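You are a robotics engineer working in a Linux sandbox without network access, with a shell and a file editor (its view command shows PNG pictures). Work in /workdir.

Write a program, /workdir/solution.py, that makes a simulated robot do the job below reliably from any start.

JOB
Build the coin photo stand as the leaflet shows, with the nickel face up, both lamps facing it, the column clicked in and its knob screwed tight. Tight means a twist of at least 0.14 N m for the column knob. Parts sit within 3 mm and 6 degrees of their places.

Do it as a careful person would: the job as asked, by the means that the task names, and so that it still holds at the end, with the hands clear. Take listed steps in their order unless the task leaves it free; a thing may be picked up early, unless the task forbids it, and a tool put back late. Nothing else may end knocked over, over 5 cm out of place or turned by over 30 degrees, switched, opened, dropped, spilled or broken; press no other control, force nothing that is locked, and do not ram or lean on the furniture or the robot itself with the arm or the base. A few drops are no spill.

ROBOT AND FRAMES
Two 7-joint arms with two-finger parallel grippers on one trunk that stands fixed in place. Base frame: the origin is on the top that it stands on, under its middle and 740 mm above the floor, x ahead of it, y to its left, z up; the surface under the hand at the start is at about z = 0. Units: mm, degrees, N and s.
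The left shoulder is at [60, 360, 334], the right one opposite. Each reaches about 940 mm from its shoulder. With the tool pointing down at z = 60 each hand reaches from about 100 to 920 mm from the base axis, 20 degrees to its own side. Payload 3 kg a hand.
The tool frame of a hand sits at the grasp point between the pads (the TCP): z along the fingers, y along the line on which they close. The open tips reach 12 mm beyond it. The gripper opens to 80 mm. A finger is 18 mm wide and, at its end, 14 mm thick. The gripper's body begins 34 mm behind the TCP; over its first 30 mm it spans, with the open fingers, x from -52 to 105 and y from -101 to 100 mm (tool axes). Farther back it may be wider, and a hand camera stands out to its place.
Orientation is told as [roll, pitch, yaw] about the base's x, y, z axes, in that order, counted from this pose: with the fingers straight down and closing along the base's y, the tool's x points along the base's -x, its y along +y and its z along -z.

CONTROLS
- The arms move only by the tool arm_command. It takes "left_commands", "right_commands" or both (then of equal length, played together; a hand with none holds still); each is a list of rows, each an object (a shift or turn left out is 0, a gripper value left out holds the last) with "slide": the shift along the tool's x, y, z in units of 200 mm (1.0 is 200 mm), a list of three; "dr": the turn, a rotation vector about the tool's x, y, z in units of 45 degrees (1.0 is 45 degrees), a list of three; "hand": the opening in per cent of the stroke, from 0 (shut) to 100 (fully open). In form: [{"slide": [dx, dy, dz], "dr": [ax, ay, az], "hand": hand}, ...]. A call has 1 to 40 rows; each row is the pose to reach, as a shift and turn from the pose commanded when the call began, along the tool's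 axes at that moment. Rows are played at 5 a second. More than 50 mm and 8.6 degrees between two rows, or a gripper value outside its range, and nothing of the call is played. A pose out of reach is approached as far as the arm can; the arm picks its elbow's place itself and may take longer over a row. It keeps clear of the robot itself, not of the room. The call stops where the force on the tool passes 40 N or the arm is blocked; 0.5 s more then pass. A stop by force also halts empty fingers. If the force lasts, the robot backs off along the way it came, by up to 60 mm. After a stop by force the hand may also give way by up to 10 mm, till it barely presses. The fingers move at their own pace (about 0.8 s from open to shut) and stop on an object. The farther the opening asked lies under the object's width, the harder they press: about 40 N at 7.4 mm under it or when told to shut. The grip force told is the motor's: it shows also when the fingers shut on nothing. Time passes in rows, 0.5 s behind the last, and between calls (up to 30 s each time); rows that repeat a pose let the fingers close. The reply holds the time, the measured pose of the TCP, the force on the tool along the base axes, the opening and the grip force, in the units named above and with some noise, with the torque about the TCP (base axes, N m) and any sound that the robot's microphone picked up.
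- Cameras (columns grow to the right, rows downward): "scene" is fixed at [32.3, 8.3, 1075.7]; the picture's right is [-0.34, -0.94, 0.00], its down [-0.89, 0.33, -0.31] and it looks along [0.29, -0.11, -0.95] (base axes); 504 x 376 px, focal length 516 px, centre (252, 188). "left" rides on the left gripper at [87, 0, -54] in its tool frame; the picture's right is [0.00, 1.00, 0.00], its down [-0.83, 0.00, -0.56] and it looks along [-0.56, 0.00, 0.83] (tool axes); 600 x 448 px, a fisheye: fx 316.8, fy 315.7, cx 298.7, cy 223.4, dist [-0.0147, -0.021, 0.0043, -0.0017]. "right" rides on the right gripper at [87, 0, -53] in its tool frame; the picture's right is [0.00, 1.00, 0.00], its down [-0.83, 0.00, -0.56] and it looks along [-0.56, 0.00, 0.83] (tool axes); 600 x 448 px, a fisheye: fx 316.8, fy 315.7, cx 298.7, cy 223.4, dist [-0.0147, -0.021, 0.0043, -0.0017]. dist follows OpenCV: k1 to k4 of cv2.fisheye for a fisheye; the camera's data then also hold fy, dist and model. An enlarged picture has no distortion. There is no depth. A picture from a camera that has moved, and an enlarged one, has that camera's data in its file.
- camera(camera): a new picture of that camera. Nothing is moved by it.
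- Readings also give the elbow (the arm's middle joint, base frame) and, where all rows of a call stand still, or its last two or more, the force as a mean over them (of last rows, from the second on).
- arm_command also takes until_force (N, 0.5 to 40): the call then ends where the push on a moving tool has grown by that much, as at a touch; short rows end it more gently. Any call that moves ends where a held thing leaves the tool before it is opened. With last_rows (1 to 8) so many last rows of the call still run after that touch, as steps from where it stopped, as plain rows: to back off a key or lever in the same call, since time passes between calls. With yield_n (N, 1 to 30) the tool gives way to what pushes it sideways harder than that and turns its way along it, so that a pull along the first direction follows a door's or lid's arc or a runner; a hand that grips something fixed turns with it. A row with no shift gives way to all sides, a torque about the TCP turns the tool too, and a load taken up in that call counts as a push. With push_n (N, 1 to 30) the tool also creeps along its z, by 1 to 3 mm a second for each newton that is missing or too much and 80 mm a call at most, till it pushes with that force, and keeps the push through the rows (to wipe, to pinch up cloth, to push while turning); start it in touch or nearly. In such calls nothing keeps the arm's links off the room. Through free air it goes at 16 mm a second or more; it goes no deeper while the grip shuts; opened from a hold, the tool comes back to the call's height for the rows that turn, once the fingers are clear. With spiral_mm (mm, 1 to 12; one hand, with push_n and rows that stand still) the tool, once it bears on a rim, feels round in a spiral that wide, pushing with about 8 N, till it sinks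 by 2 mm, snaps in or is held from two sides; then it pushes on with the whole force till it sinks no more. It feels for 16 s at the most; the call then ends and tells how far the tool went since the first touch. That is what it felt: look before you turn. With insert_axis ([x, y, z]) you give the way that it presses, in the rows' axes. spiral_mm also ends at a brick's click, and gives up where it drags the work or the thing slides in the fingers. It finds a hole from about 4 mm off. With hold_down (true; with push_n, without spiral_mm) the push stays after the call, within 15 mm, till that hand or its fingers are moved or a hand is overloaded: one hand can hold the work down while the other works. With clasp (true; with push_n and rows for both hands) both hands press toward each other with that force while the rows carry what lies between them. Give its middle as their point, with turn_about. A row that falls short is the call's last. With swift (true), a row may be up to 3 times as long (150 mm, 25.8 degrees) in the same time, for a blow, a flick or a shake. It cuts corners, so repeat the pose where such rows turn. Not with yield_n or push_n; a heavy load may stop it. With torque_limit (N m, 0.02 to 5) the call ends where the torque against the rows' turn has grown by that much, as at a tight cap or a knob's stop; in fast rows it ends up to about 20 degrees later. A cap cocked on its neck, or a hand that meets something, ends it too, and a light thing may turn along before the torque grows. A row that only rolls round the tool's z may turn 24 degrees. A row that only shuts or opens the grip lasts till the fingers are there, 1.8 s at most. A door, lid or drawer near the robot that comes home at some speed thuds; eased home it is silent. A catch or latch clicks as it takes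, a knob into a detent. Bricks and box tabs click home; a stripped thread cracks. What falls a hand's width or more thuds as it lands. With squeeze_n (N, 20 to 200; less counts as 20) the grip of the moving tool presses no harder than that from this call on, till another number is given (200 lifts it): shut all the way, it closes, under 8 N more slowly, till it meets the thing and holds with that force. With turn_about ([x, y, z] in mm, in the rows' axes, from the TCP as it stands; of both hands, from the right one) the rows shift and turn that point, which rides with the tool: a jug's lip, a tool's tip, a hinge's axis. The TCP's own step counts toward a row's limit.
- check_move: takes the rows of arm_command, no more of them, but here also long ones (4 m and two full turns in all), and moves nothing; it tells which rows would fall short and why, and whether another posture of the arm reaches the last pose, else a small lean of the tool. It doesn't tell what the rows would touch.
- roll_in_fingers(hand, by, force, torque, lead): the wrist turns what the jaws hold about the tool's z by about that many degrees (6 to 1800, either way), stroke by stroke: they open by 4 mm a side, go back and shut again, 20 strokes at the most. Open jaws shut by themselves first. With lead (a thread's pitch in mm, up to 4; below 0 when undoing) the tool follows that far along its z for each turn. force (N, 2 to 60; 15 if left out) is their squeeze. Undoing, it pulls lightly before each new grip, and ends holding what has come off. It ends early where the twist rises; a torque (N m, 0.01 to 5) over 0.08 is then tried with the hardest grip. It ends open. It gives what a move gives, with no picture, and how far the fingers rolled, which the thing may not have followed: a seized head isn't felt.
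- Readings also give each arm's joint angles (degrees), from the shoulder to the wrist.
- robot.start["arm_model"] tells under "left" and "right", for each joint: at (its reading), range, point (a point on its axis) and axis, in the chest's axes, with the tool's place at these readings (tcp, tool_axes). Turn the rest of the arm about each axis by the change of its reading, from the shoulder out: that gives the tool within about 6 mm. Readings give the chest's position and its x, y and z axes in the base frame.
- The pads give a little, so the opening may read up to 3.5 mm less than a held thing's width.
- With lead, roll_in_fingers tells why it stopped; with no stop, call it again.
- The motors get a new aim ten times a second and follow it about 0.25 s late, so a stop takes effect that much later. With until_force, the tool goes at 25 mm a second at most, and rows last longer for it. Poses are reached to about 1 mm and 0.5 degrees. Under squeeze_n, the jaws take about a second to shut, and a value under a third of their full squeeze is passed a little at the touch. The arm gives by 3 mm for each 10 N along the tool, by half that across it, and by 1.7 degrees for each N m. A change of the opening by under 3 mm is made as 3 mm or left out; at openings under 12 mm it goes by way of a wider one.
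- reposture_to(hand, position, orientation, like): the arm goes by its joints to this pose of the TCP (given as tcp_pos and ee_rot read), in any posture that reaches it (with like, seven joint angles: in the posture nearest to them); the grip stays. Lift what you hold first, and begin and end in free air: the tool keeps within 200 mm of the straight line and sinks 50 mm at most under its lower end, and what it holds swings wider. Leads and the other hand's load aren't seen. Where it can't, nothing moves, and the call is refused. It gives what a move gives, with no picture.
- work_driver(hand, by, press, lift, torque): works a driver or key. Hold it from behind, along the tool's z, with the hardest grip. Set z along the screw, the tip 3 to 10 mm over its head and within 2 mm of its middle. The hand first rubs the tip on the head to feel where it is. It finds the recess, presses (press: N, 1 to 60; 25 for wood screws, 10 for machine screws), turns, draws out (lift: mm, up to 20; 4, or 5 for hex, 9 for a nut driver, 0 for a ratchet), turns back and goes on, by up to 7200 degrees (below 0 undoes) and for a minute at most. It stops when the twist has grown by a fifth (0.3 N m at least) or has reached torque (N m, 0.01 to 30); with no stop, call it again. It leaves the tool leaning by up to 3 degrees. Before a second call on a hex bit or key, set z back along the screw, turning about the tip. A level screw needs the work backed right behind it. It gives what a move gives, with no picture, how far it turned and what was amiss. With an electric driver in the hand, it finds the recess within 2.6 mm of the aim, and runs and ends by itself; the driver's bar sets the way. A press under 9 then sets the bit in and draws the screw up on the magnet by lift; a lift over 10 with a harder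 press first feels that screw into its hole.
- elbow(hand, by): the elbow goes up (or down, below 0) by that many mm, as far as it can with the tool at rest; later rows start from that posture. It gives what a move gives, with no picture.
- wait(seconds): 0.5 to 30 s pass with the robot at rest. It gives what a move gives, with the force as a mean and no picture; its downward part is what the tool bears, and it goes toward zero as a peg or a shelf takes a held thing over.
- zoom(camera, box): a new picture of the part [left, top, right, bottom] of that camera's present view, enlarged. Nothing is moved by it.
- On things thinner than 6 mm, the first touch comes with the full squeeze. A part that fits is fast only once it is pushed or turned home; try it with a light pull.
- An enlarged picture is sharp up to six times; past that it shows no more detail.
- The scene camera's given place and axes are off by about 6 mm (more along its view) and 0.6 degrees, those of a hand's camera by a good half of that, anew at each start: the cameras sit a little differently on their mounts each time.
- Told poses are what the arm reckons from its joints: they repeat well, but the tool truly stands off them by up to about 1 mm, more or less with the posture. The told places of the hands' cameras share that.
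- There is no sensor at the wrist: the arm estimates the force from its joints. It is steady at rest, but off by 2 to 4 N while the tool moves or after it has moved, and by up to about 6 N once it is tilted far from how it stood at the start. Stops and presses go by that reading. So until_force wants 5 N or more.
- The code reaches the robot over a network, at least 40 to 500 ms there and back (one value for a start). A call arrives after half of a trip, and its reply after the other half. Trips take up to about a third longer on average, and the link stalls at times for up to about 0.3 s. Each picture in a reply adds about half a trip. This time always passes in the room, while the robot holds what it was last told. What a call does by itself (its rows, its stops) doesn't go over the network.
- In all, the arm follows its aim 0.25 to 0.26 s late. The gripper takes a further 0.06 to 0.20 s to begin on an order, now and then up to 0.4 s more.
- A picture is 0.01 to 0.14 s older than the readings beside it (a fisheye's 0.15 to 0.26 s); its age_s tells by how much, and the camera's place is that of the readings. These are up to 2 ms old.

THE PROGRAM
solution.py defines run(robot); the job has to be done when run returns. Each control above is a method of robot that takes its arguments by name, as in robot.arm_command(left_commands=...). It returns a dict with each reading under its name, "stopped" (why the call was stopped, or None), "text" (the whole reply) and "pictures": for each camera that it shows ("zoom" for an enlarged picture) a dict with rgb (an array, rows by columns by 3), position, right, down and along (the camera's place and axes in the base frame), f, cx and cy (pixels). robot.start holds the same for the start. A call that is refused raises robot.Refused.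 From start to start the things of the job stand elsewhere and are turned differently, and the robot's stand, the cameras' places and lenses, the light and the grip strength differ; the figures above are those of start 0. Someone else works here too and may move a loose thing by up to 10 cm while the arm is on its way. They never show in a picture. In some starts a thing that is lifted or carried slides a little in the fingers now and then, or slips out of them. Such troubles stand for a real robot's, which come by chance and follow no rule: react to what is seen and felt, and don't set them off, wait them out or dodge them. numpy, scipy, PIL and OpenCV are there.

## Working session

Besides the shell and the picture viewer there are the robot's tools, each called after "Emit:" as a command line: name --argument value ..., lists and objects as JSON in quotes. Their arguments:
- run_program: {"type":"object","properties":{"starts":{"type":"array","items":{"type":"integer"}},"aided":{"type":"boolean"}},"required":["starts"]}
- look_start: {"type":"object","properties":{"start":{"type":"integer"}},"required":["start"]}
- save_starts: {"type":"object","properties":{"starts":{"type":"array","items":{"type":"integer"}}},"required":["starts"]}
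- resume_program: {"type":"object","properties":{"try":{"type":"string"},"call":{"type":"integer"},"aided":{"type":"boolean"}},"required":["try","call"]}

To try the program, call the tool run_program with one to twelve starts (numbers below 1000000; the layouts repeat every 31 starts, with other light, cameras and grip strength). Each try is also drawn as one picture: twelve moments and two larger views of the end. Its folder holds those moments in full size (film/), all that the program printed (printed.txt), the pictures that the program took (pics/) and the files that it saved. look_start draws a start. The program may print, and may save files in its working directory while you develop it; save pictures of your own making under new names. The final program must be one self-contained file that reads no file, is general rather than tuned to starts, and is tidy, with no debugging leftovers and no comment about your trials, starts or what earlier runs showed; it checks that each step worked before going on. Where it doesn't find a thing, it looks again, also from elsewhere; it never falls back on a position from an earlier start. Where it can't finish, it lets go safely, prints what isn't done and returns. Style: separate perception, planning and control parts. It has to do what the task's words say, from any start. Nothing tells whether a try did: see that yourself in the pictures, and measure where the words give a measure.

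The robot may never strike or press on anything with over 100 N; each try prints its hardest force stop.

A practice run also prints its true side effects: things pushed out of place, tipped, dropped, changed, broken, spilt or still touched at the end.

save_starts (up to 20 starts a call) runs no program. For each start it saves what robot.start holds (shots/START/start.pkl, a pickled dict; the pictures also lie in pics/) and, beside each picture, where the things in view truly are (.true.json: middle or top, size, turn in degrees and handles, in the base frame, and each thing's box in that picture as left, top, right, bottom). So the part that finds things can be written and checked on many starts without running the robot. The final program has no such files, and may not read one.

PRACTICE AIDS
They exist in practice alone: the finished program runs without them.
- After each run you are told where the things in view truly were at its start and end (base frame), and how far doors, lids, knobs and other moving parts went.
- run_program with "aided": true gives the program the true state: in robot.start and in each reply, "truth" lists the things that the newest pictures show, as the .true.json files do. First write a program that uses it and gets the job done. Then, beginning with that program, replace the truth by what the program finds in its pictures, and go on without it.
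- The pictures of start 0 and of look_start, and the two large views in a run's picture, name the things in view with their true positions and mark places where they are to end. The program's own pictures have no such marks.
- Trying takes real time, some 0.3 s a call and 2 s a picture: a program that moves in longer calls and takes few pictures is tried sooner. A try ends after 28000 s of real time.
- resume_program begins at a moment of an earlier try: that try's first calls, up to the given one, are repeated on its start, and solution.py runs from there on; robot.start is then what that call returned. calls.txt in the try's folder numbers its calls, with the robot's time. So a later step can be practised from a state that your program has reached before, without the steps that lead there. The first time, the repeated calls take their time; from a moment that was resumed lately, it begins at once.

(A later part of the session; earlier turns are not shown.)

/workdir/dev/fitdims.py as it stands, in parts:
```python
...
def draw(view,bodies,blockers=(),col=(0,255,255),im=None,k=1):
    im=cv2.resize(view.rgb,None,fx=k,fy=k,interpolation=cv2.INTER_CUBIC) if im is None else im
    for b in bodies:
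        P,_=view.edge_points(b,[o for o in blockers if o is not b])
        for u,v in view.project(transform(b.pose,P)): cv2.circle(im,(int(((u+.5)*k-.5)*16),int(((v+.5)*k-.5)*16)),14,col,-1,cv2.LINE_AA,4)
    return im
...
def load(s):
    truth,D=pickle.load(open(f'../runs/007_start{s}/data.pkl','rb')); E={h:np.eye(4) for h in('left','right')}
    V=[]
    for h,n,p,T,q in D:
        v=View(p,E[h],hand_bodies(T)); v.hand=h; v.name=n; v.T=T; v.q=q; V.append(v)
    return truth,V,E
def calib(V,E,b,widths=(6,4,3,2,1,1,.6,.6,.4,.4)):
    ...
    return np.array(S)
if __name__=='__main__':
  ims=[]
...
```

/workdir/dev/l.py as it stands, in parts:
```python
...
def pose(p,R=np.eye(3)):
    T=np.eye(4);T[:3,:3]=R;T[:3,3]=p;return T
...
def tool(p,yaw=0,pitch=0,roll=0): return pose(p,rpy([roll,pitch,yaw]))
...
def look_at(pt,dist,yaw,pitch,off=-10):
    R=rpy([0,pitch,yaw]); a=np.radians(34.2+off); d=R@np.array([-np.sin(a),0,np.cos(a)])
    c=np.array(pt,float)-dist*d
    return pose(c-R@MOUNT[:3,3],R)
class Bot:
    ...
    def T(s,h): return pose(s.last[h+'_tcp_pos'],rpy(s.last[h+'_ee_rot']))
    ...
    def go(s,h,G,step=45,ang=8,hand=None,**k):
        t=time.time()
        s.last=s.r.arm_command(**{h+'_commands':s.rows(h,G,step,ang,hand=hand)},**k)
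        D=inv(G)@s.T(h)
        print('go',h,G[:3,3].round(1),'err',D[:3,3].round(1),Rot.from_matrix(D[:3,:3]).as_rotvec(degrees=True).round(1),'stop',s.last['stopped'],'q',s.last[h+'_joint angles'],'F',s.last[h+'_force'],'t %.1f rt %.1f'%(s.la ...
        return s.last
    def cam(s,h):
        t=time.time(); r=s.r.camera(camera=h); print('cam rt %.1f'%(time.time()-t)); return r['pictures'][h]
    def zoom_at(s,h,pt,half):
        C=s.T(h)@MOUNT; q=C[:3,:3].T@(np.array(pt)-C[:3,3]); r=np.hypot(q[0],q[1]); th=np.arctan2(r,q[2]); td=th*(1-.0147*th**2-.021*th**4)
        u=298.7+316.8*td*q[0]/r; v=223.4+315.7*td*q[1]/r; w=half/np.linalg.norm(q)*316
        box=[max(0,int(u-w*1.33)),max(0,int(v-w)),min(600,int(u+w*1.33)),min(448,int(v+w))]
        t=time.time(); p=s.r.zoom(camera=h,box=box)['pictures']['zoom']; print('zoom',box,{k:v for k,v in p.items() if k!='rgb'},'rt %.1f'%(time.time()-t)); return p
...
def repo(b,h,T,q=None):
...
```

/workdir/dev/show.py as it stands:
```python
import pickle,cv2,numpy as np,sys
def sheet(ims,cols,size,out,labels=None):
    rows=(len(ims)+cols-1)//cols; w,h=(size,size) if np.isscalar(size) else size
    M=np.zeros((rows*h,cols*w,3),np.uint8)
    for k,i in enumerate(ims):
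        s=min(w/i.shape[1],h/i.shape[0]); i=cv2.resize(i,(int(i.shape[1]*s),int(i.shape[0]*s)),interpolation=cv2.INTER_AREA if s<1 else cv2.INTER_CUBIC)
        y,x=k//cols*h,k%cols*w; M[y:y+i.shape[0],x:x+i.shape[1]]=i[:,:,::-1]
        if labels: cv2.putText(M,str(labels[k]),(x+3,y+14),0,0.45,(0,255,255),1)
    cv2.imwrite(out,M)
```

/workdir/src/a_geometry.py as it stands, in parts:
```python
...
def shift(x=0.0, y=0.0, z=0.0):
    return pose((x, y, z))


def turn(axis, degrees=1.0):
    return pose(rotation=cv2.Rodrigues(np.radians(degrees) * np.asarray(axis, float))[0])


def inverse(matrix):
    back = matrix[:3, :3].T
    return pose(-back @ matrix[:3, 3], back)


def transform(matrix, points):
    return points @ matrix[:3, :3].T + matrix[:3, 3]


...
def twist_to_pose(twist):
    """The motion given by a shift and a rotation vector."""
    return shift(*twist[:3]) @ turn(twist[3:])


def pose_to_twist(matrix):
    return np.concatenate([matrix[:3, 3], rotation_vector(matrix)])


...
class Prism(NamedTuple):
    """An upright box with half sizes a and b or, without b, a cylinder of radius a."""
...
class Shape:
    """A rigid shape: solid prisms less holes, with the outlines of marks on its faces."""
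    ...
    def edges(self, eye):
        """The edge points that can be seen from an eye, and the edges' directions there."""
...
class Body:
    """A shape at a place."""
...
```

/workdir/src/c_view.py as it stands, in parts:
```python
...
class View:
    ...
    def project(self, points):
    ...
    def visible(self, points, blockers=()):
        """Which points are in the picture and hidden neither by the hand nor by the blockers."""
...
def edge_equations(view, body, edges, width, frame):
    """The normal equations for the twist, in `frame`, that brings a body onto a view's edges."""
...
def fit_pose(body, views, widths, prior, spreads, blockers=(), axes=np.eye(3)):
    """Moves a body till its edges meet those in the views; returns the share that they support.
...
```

View /workdir/dev/m.png

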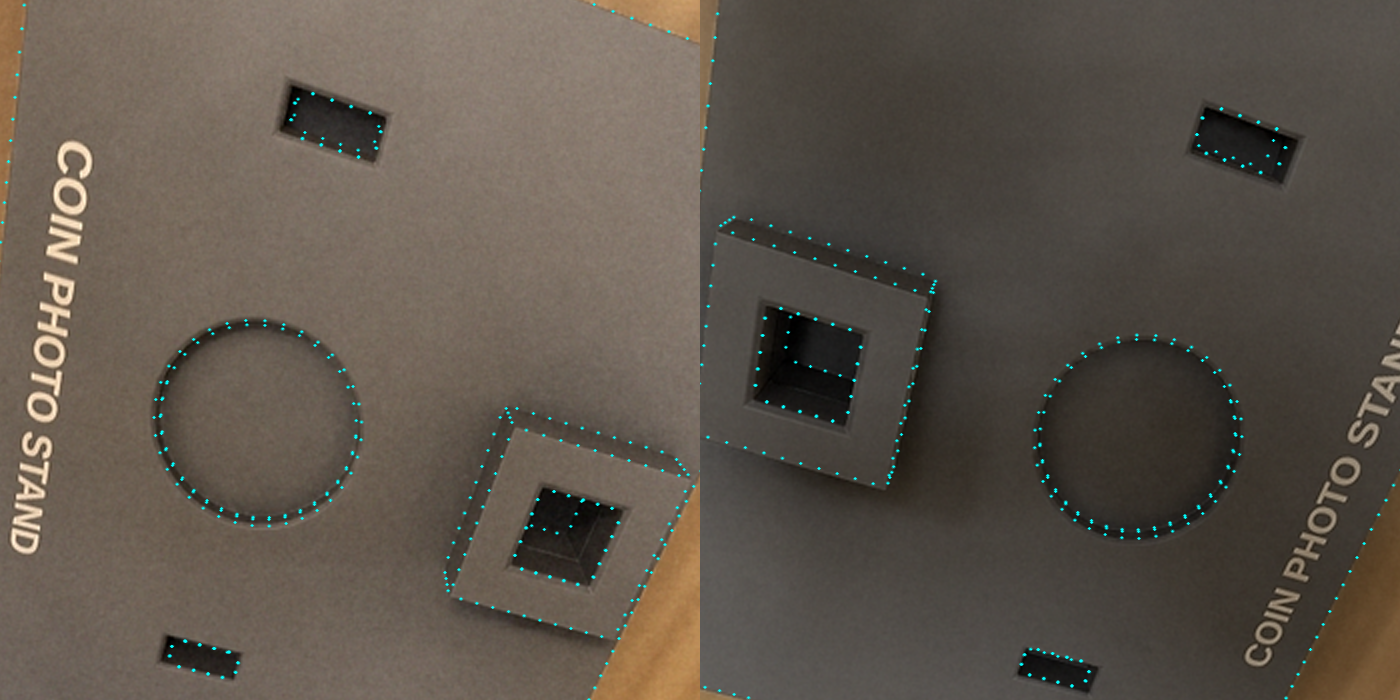

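```bash
cd /workdir; cat dev/l.py > solution.py; cat >> solution.py <<'E'
def run(robot):
    import builtins
    log=open('log.txt','w'); pr=builtins.print
    builtins.print=lambda *a,**k: pr(*a,file=log,flush=True)
    b=Bot(robot); np.set_printoptions(suppress=True,linewidth=200)
    truth=robot.start['truth']; data=[]
    if isinstance(truth,dict): truth=truth['things']
    g={t['name']:t for t in truth}; t=g['photo stand base']; B=pose([*t['centre'][:2],0],Rot.from_euler('z',t['yaw'],degrees=True).as_matrix())
    w=lambda p:B[:3,:3]@p+B[:3,3]
    for h,y in (('left',400),('right',-400)):
        p=b.T(h)[:3,3].copy(); p[2]=max(p[2],340); b.go(h,tool(p)); repo(b,h,tool([430,y,360]))
    h='left'; c=w([0,0,22]); repo(b,h,tool([400,c[1]+100,300]))
    for yaw,pitch,d,off in ((0,22,230,-12),(-60,0,240,-10),(-120,0,220,-20),(-190,0,220,-25),(-100,0,170,0),(0,0,170,-25)):
        if repo(b,h,look_at(c,d,yaw,pitch,off)):
            for k in range(3):
                b.last=robot.wait(seconds=0.5); p=b.cam(h); print('told',b.last[h+'_tcp_pos'],b.last[h+'_ee_rot'],p['position'],p['along'])
                if yaw: break
            data.append((h,'photo stand base',p,b.T(h),b.last[h+'_joint angles']))
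            data.append((h,'photo stand base',b.zoom_at(h,c,95),b.T(h),b.last[h+'_joint angles']))
            for n,p,r in (('rec',[0,-20,22],28),('slot',[66,-20,22],20),('sock',[0,55,40],26)):
                try: data.append((h,n,b.zoom_at(h,w(p),r),b.T(h),b.last[h+'_joint angles']))
                except robot.Refused as e: print(e)
    pickle.dump((truth,data),open('data.pkl','wb'))
    builtins.print=pr
E
```

```text
(no output)
```

Emit:
run_program --starts '[10]' --aided true

```text
start 10: the program ran to its end; ended at 39 s after 55 calls; force stops 0; side effects: none; picture: runs/009_start10/film.png
truly, at the start (base frame, mm): photo stand base middle [273.0, -163.0, 20.0], turned -85.0 degrees; coin stage middle [246.0, 70.0, 18.0], turned -54.0 degrees; nickel capsule middle [320.0, 230.0, 5.0], turned -79.0 degrees; diffuser tube middle [347.0, 33.0, 28.0], turned 79.0 degrees; plug-in lamp middle [208.0, 196.0, 36.0], turned -10.0 degrees; plug-in lamp middle [506.0, 140.0, 8.0], turned -109.0 degrees; height spacer middle [504.0, -442.0, 16.0], turned 0.0 degrees; camera arm middle [321.0, -426.0, 18.0], turned 11.0 degrees; macro camera middle [354.0, -534.0, 49.0], turned 122.0 degrees; square column middle [388.0, -377.0, 80.0], turned -79.0 degrees; column knob middle [225.0, -525.0, 18.0], turned -96.0 degrees; photo stand leaflet middle [624.0, -150.0, 133.0], turned -94.0 degrees; camera parts board middle [332.0, -455.0, 14.0], turned -79.0 degrees; stage parts board middle [335.0, 95.0, 11.0], turned -90.0 degrees
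truly, at the end (base frame, mm): photo stand base middle [273.0, -163.0, 20.0], turned -85.0 degrees; coin stage middle [246.0, 70.0, 18.0], turned -54.0 degrees; nickel capsule middle [320.0, 230.0, 5.0], turned -79.0 degrees; diffuser tube middle [347.0, 33.0, 28.0], turned 79.0 degrees; plug-in lamp middle [208.0, 196.0, 36.0], turned -10.0 degrees; plug-in lamp middle [506.0, 140.0, 8.0], turned -109.0 degrees; height spacer middle [504.0, -442.0, 16.0], turned 0.0 degrees; camera arm middle [321.0, -426.0, 18.0], turned 11.0 degrees; macro camera middle [354.0, -534.0, 49.0], turned 122.0 degrees; square column middle [388.0, -377.0, 80.0], turned -79.0 degrees; column knob middle [225.0, -525.0, 18.0], turned -96.0 degrees; photo stand leaflet middle [624.0, -150.0, 133.0], turned -94.0 degrees; stage parts board middle [335.0, 95.0, 11.0], turned -90.0 degrees; camera parts board middle [332.0, -455.0, 14.0], turned -79.0 degrees
```

```bash
cd /workdir/dev; grep -E "^told|refus" ../runs/009_start10/log.txt | cut -c1-150; sed -i "s#pickle.load(open(f'../runs/007_start{s}/data.pkl','rb'))#pickle.load(open(f'../runs/{9 if s==10 else 7:03d}_start{s}/data.pkl','rb'))#" fitdims.py; cat >> fitdims.py <<'E'
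def ortho(v,T,c,half,size=400,grid=5,ax=(0,1)):
    k=size/(2*half); a,b=np.meshgrid((np.arange(size)+.5)/k-half,half-(np.arange(size)+.5)/k); P=np.zeros(a.shape+(3,))+c; P[...,ax[0]]+=a; P[...,ax[1]]+=b
    o=cv2.remap(v.rgb,v.project(transform(T,P)).astype('f4'),None,cv2.INTER_CUBIC).astype(float); o=(np.clip(o/np.percentile(o,97),0,1)**.7*240).astype('u1')
    for t in range(-int(half),int(half)+1):
        x=int(round((t+half)*k-.5)); L=14 if t%grid==0 else 6; m=size//2
        cv2.line(o,(x,m),(x,m+L),(0,255,255)); cv2.line(o,(m,x),(m+L,x),(0,255,255))
    return o
E
cat > fd3.py <<'E'
from fitdims import *
truth,V,E=load(10); t=[t for t in truth if 'base' in t['name']][0]
VB=[v for v in V if 'base' in v.name]
b=Body(Shape([Prism(100,85,0,22)],step=4),shift(*t['centre'][:2],0)@turn(Z,t['yaw']))
print(calib(VB,E,b),pose_to_twist(b.pose),pose_to_twist(E['left']))
ims=[]
for v in V:
    if 'base' in v.name:
        c=Body(b.shape,b.pose.copy()); sc=fit_pose(c,[v],(1,.6,.4),b.pose,[5,5,5,2,2,2]); print(v.distortion is None,round(sc,2),pose_to_twist(c.pose)-pose_to_twist(b.pose), (inverse(b.pose)@v.pose)[:3,3])
for n,p,h in(('rec',[0,-20,22],28),('slot',[66,-20,22],14),('sock',[0,55,40],25)):
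    L=[v for v in V if v.name==n]
    for v in (L[0],L[3],L[5],L[4]): ims.append(ortho(v,b.pose,np.array(p),h,420))
sheet(ims,4,420,'m.png')
E
python3 fd3.py
```

```text
told [333.2, -162.7, 169.9] [0.2, 21.9, -0.2] [ 272.6 -162.8  252.2] [ 0.2113  0.0027 -0.9775]
told [333.2, -162.7, 169.8] [0.2, 21.9, -0.2] [ 272.6 -162.8  252.1] [ 0.2113  0.0027 -0.9775]
told [333.2, -162.7, 169.8] [0.2, 21.9, -0.2] [ 272.6 -162.8  252.1] [ 0.2113  0.0027 -0.9775]
told [267.9, -152.5, 187.0] [0.1, 0.0, -60.1] [224.4 -77.3 240.5] [ 0.2798 -0.4868 -0.8275]
told [256.6, -190.7, 181.2] [0.0, 0.0, -119.9] [ 299.7 -115.3  234.7] [-0.2822 -0.4861 -0.827 ]
told [222.0, -154.1, 185.0] [0.2, 0.1, 169.9] [ 307.3 -169.1  238.7] [-0.5529  0.0972 -0.8276]
told [274.6, -154.6, 108.7] [-0.1, -0.1, -100.1] [289.7 -69.1 162.4] [-0.103  -0.5538 -0.8263]
told [332.9, -163.1, 135.3] [0.0, -0.1, 0.1] [ 246.2 -163.3  188.9] [ 0.5625  0.0019 -0.8268]
told [332.9, -163.1, 135.3] [0.0, -0.1, 0.1] [ 246.2 -163.3  188.9] [ 0.5625  0.002  -0.8268]
told [332.9, -163.1, 135.3] [0.0, -0.1, 0.1] [ 246.2 -163.3  188.9] [ 0.5625  0.0019 -0.8268]
[0.62 0.64 0.66 0.65 0.71 0.74 0.69 0.69 0.81 0.75 0.63 0.55] [ 272.53 -161.93    0.68    0.      0.    -85.61] [-1.92 -3.22 12.32 -0.18  0.31  0.03]
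False 0.63 [-0.23 -0.22  0.16  0.23  0.07 -0.02] [  2.67  -0.7  238.69]
True 0.67 [-0.12  0.02  0.31  0.12  0.02 -0.02] [  2.67  -0.7  238.79]
False 0.64 [-0.09 -0.12 -0.27  0.14 -0.01  0.05] [-83.42 -41.41 227.81]
True 0.64 [ 0.07 -0.2  -0.07  0.13 -0.05  0.05] [-83.42 -41.41 227.81]
False 0.72 [-0.09  0.3  -0.31  0.01 -0.07  0.06] [-42.    26.65 222.02]
True 0.7 [ 0.04  0.04 -0.03 -0.09  0.01  0.02] [-41.9   26.64 222.02]
False 0.66 [ 0.11  0.1  -0.35 -0.18  0.26  0.06] [  6.9   30.47 226.01]
True 0.67 [-0.02 -0.03 -0.05 -0.15  0.32  0.02] [  6.9   30.47 226.01]
False 0.76 [-0.03 -0.06 -0.02 -0.07  0.    0.  ] [-87.6   21.24 149.73]
True 0.76 [ 0.1  -0.13  0.16 -0.09 -0.04  0.03] [-87.6   21.24 149.73]
False 0.6 [ 0.23  0.07 -0.13 -0.06 -0.02 -0.08] [  1.56 -22.25 176.22]
True 0.67 [0.3  0.02 0.04 0.14 0.05 0.02] [  1.56 -22.25 176.22]
```

View /workdir/dev/m.png

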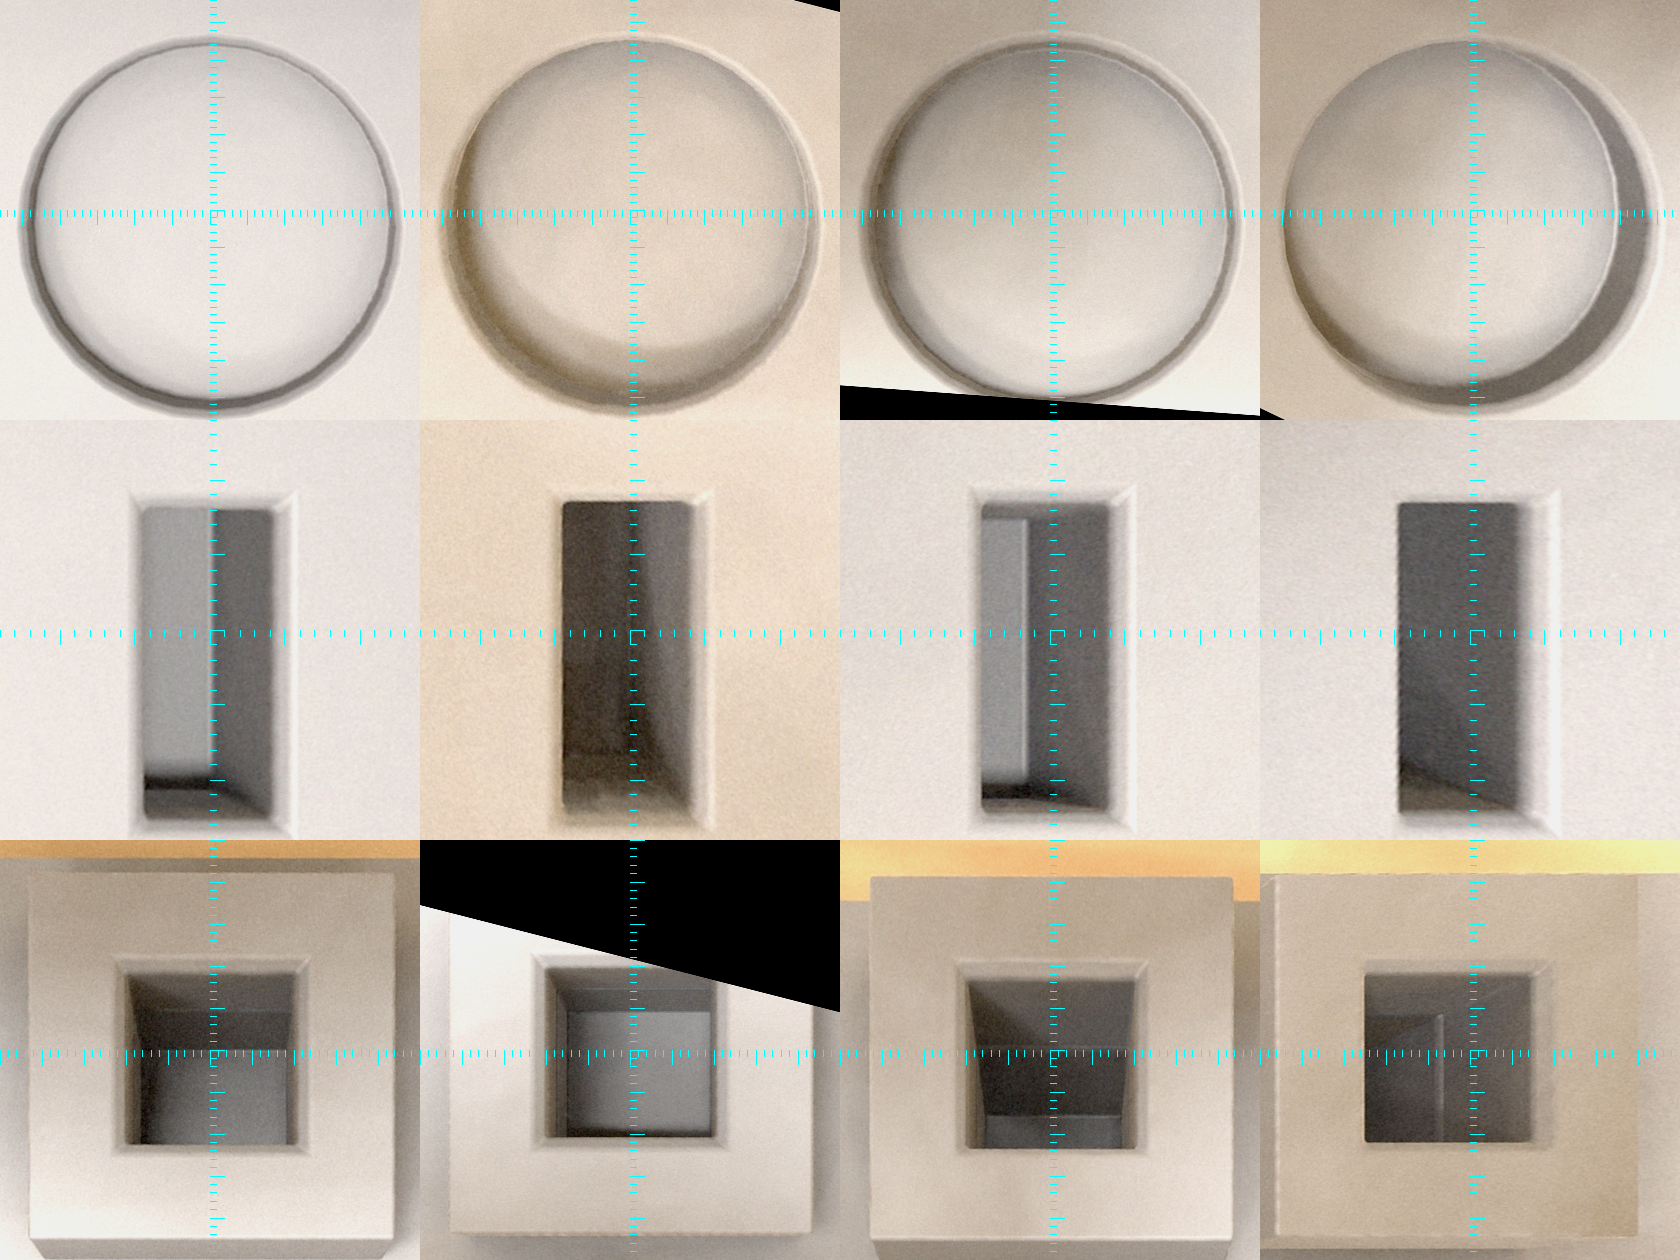

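```bash
cd /workdir/dev; cat > fd4.py <<'E'
from fitdims import *
def all_edges(shape,eye):
    h=shape.hides; seen=[]
    def f(p,e): seen.append(~h(p,e)); return np.zeros(len(p),bool)
    shape.hides=f; r=shape.edges(eye); del shape.hides; return r[0],r[1],seen[0]
def joint(make,p,free,inst,widths,calibrate=False,sd=1.5,fscale=False):
    """inst: (body, views, blockers, spreads, E)"""
    p0=dict(p); n=len(free)
    for w in widths:
      for it in range(2):
        sh=make(**p); ds=[make(**{**p,k:p[k]+1e-4}) for k in free]; N=n+len(inst)*20
        H=np.zeros((N,N)); g=np.zeros(N); H[:n,:n]=np.eye(n)/sd**2; g[:n]=[(p0[k]-p[k])/sd**2 for k in free]; S=[]
        for j,(b,V,bl,spr,E,prior) in enumerate(inst):
            b.shape=sh; o0=n+20*j; frame=pose(b.centre); k=1/np.square(spr); H[o0:o0+6,o0:o0+6]=np.diag(k); g[o0:o0+6]=k*pose_to_twist(inverse(frame)@prior@inverse(b.pose)@frame)
            for i,h in enumerate(('left','right')):
                k=1/np.array([4,4,8,.5,.5,.5,1 if fscale else 1e-5])**2; a=o0+6+7*i; H[a:a+7,a:a+7]=np.diag(k); g[a:a+6]=-k[:6]*pose_to_twist(E[h])*calibrate
            ss=[]
            for v in V:
                eye=transform(inverse(b.pose),v.pose[:3,3]); P,T,seen=all_edges(sh,eye); seen&=v.visible(transform(b.pose,P),bl)
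                if seen.sum()<5: continue
                e=(P[seen],T[seen]); r,o,wt,s=edge_equations(v,b,e,w,frame); ss.append(s.mean())
                J=np.zeros((len(o),N)); J[:,o0:o0+6]=r
                for i,d in enumerate(ds):
                    Q=all_edges(d,eye)[0]
                    if len(Q)==len(P): J[:,i]=(((Q-P)[seen]/1e-4)@b.pose[:3,:3].T*r[:,:3]).sum(1)
                if calibrate:
                    a=o0+6+7*(v.hand=='right'); rc=edge_equations(v,b,e,w,v.pose)[0]; J[:,a:a+6]=-rc
                    L=transform(inverse(v.pose)@b.pose,e[0]); J[:,a+6]=(rc[:,:2]*L[:,:2]).sum(1)/100
                H+=J.T@(J*wt[:,None]); g+=J.T@(o*wt)
            S.append(np.mean(ss))
        x=np.linalg.solve(H,g)
        for i,k in enumerate(free): p[k]+=x[i]
        for j,(b,V,bl,spr,E,prior) in enumerate(inst):
            o0=n+20*j; frame=pose(b.centre); b.pose=frame@twist_to_pose(x[o0:o0+6])@inverse(frame)@b.pose
            if calibrate:
                for i,h in enumerate(('left','right')):
                    E[h][:]=E[h]@twist_to_pose(x[o0+6+7*i:o0+12+7*i])
                    for v in V:
                        if v.hand==h: v.focal=v.focal*(1+x[o0+12+7*i]/100); v.fs=getattr(v,'fs',0)+x[o0+12+7*i]
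    print({k:round(float(p[k]),2) for k in free},np.array(S))
def base(a,b,t,top,boss,by,sock,sz,rec,rz,ry,sa,sb,sx,sy,slz,bev):
    return Shape([Prism(a,b,0,t),Prism(boss,boss,t,top,0,by)],[Prism(sock,sock,sz,top,0,by,bev),Prism(rec,None,rz,t,0,ry,bev),Prism(sa,sb,slz,t,sx,sy,bev),Prism(sa,sb,slz,t,-sx,sy,bev)],step=3.1)
if __name__=='__main__':
    p=dict(a=100,b=85,t=22,top=40,boss=22,by=55,sock=10.3,sz=10,rec=24.4,rz=16,ry=-22,sa=4.3,sb=10.3,sx=66,sy=-22,slz=8,bev=1.2)
    inst=[]
    for s in (15,3,10):
        truth,V,E=load(s); t=[t for t in truth if 'base' in t['name']][0]
        VB=[v for v in V if 'base' in v.name]; T=shift(*t['centre'][:2],0)@turn(Z,t['yaw']); b=Body(base(**p),T); calib(VB,E,b)
        inst.append((b,VB+[v for v in V if v.name in('rec','slot','sock')],(),[50,50,1,.1,.1,20],E,T))
    free=[k for k in p if k not in('a','b')]
    joint(base,p,free,inst,(1,.6,.4,.3,.3),True)
    for i in inst: print(pose_to_twist(i[0].pose),{h:pose_to_twist(e) for h,e in i[4].items()})
    pickle.dump([i[4] for i in inst],open('cal.pkl','wb'))
    V=inst[2][1]; sheet([draw(v,[inst[2][0]]) for v in (V[12],V[13],V[14],V[24],V[25],V[26])],3,500,'m.png')
    joint(base,p,free,inst,(.6,.4,.3,.3),True,fscale=True)
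    for i in inst: print(pose_to_twist(i[0].pose),{h:pose_to_twist(e) for h,e in i[4].items()},i[1][0].fs,i[1][-1].fs)
E
time python3 fd4.py
```

```text
{'t': 23.36, 'top': 38.97, 'boss': 21.88, 'by': 54.94, 'sock': 10.19, 'sz': 6.43, 'rec': 24.5, 'rz': 17.51, 'ry': -21.91, 'sa': 4.31, 'sb': 10.26, 'sx': 65.82, 'sy': -21.95, 'slz': 9.64, 'bev': 0.08} [0.56 0.59 0.67]
[380.59  63.63  -1.46   0.04   0.08 -86.7 ] {'left': array([ 1.8 , -2.89,  0.58,  0.4 , -0.15,  0.37]), 'right': array([ 2.4 , -1.82,  3.02, -0.15, -0.13, -0.43])}
[ 290.   -155.97    1.5    -0.     -0.02   93.77] {'left': array([ 0.35,  2.83,  3.1 , -0.06,  0.27, -0.63]), 'right': array([-0.44,  1.74, -3.29,  0.25,  0.28, -0.09])}
[ 272.63 -161.85   -0.08    0.05   -0.02  -85.53] {'left': array([-1.7 , -2.59, 11.87, -0.12,  0.32, -0.07]), 'right': array([0., 0., 0., 0., 0., 0.])}
{'t': 23.42, 'top': 38.99, 'boss': 21.9, 'by': 54.97, 'sock': 10.21, 'sz': 6.18, 'rec': 24.52, 'rz': 17.63, 'ry': -21.91, 'sa': 4.32, 'sb': 10.26, 'sx': 65.8, 'sy': -21.95, 'slz': 9.74, 'bev': 0.07} [0.58 0.59 0.67]
[380.66  63.72  -1.25   0.03   0.11 -86.82] {'left': array([ 1.95, -2.73,  0.14,  0.4 , -0.2 ,  0.45]), 'right': array([ 2.13, -2.14, -2.9 , -0.23, -0.12, -0.34])} 0.048527811084429856 2.47052297344932
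[ 290.05 -156.06    1.67   -0.     -0.01   93.72] {'left': array([ 0.6 ,  3.02,  2.82, -0.04,  0.21, -0.6 ]), 'right': array([-0.39,  1.5 , -4.61,  0.19,  0.23, -0.06])} 0.013465704668640596 0.447004311606943
[ 272.6  -161.86   -0.39    0.06   -0.01  -85.56] {'left': array([-1.7 , -2.76, 11.34, -0.13,  0.3 , -0.04]), 'right': array([0., 0., 0., 0., 0., 0.])} 0.4170084676520734 0.4170084676520734
real	0m17.018s
user	0m26.153s
sys	0m0.639s
```

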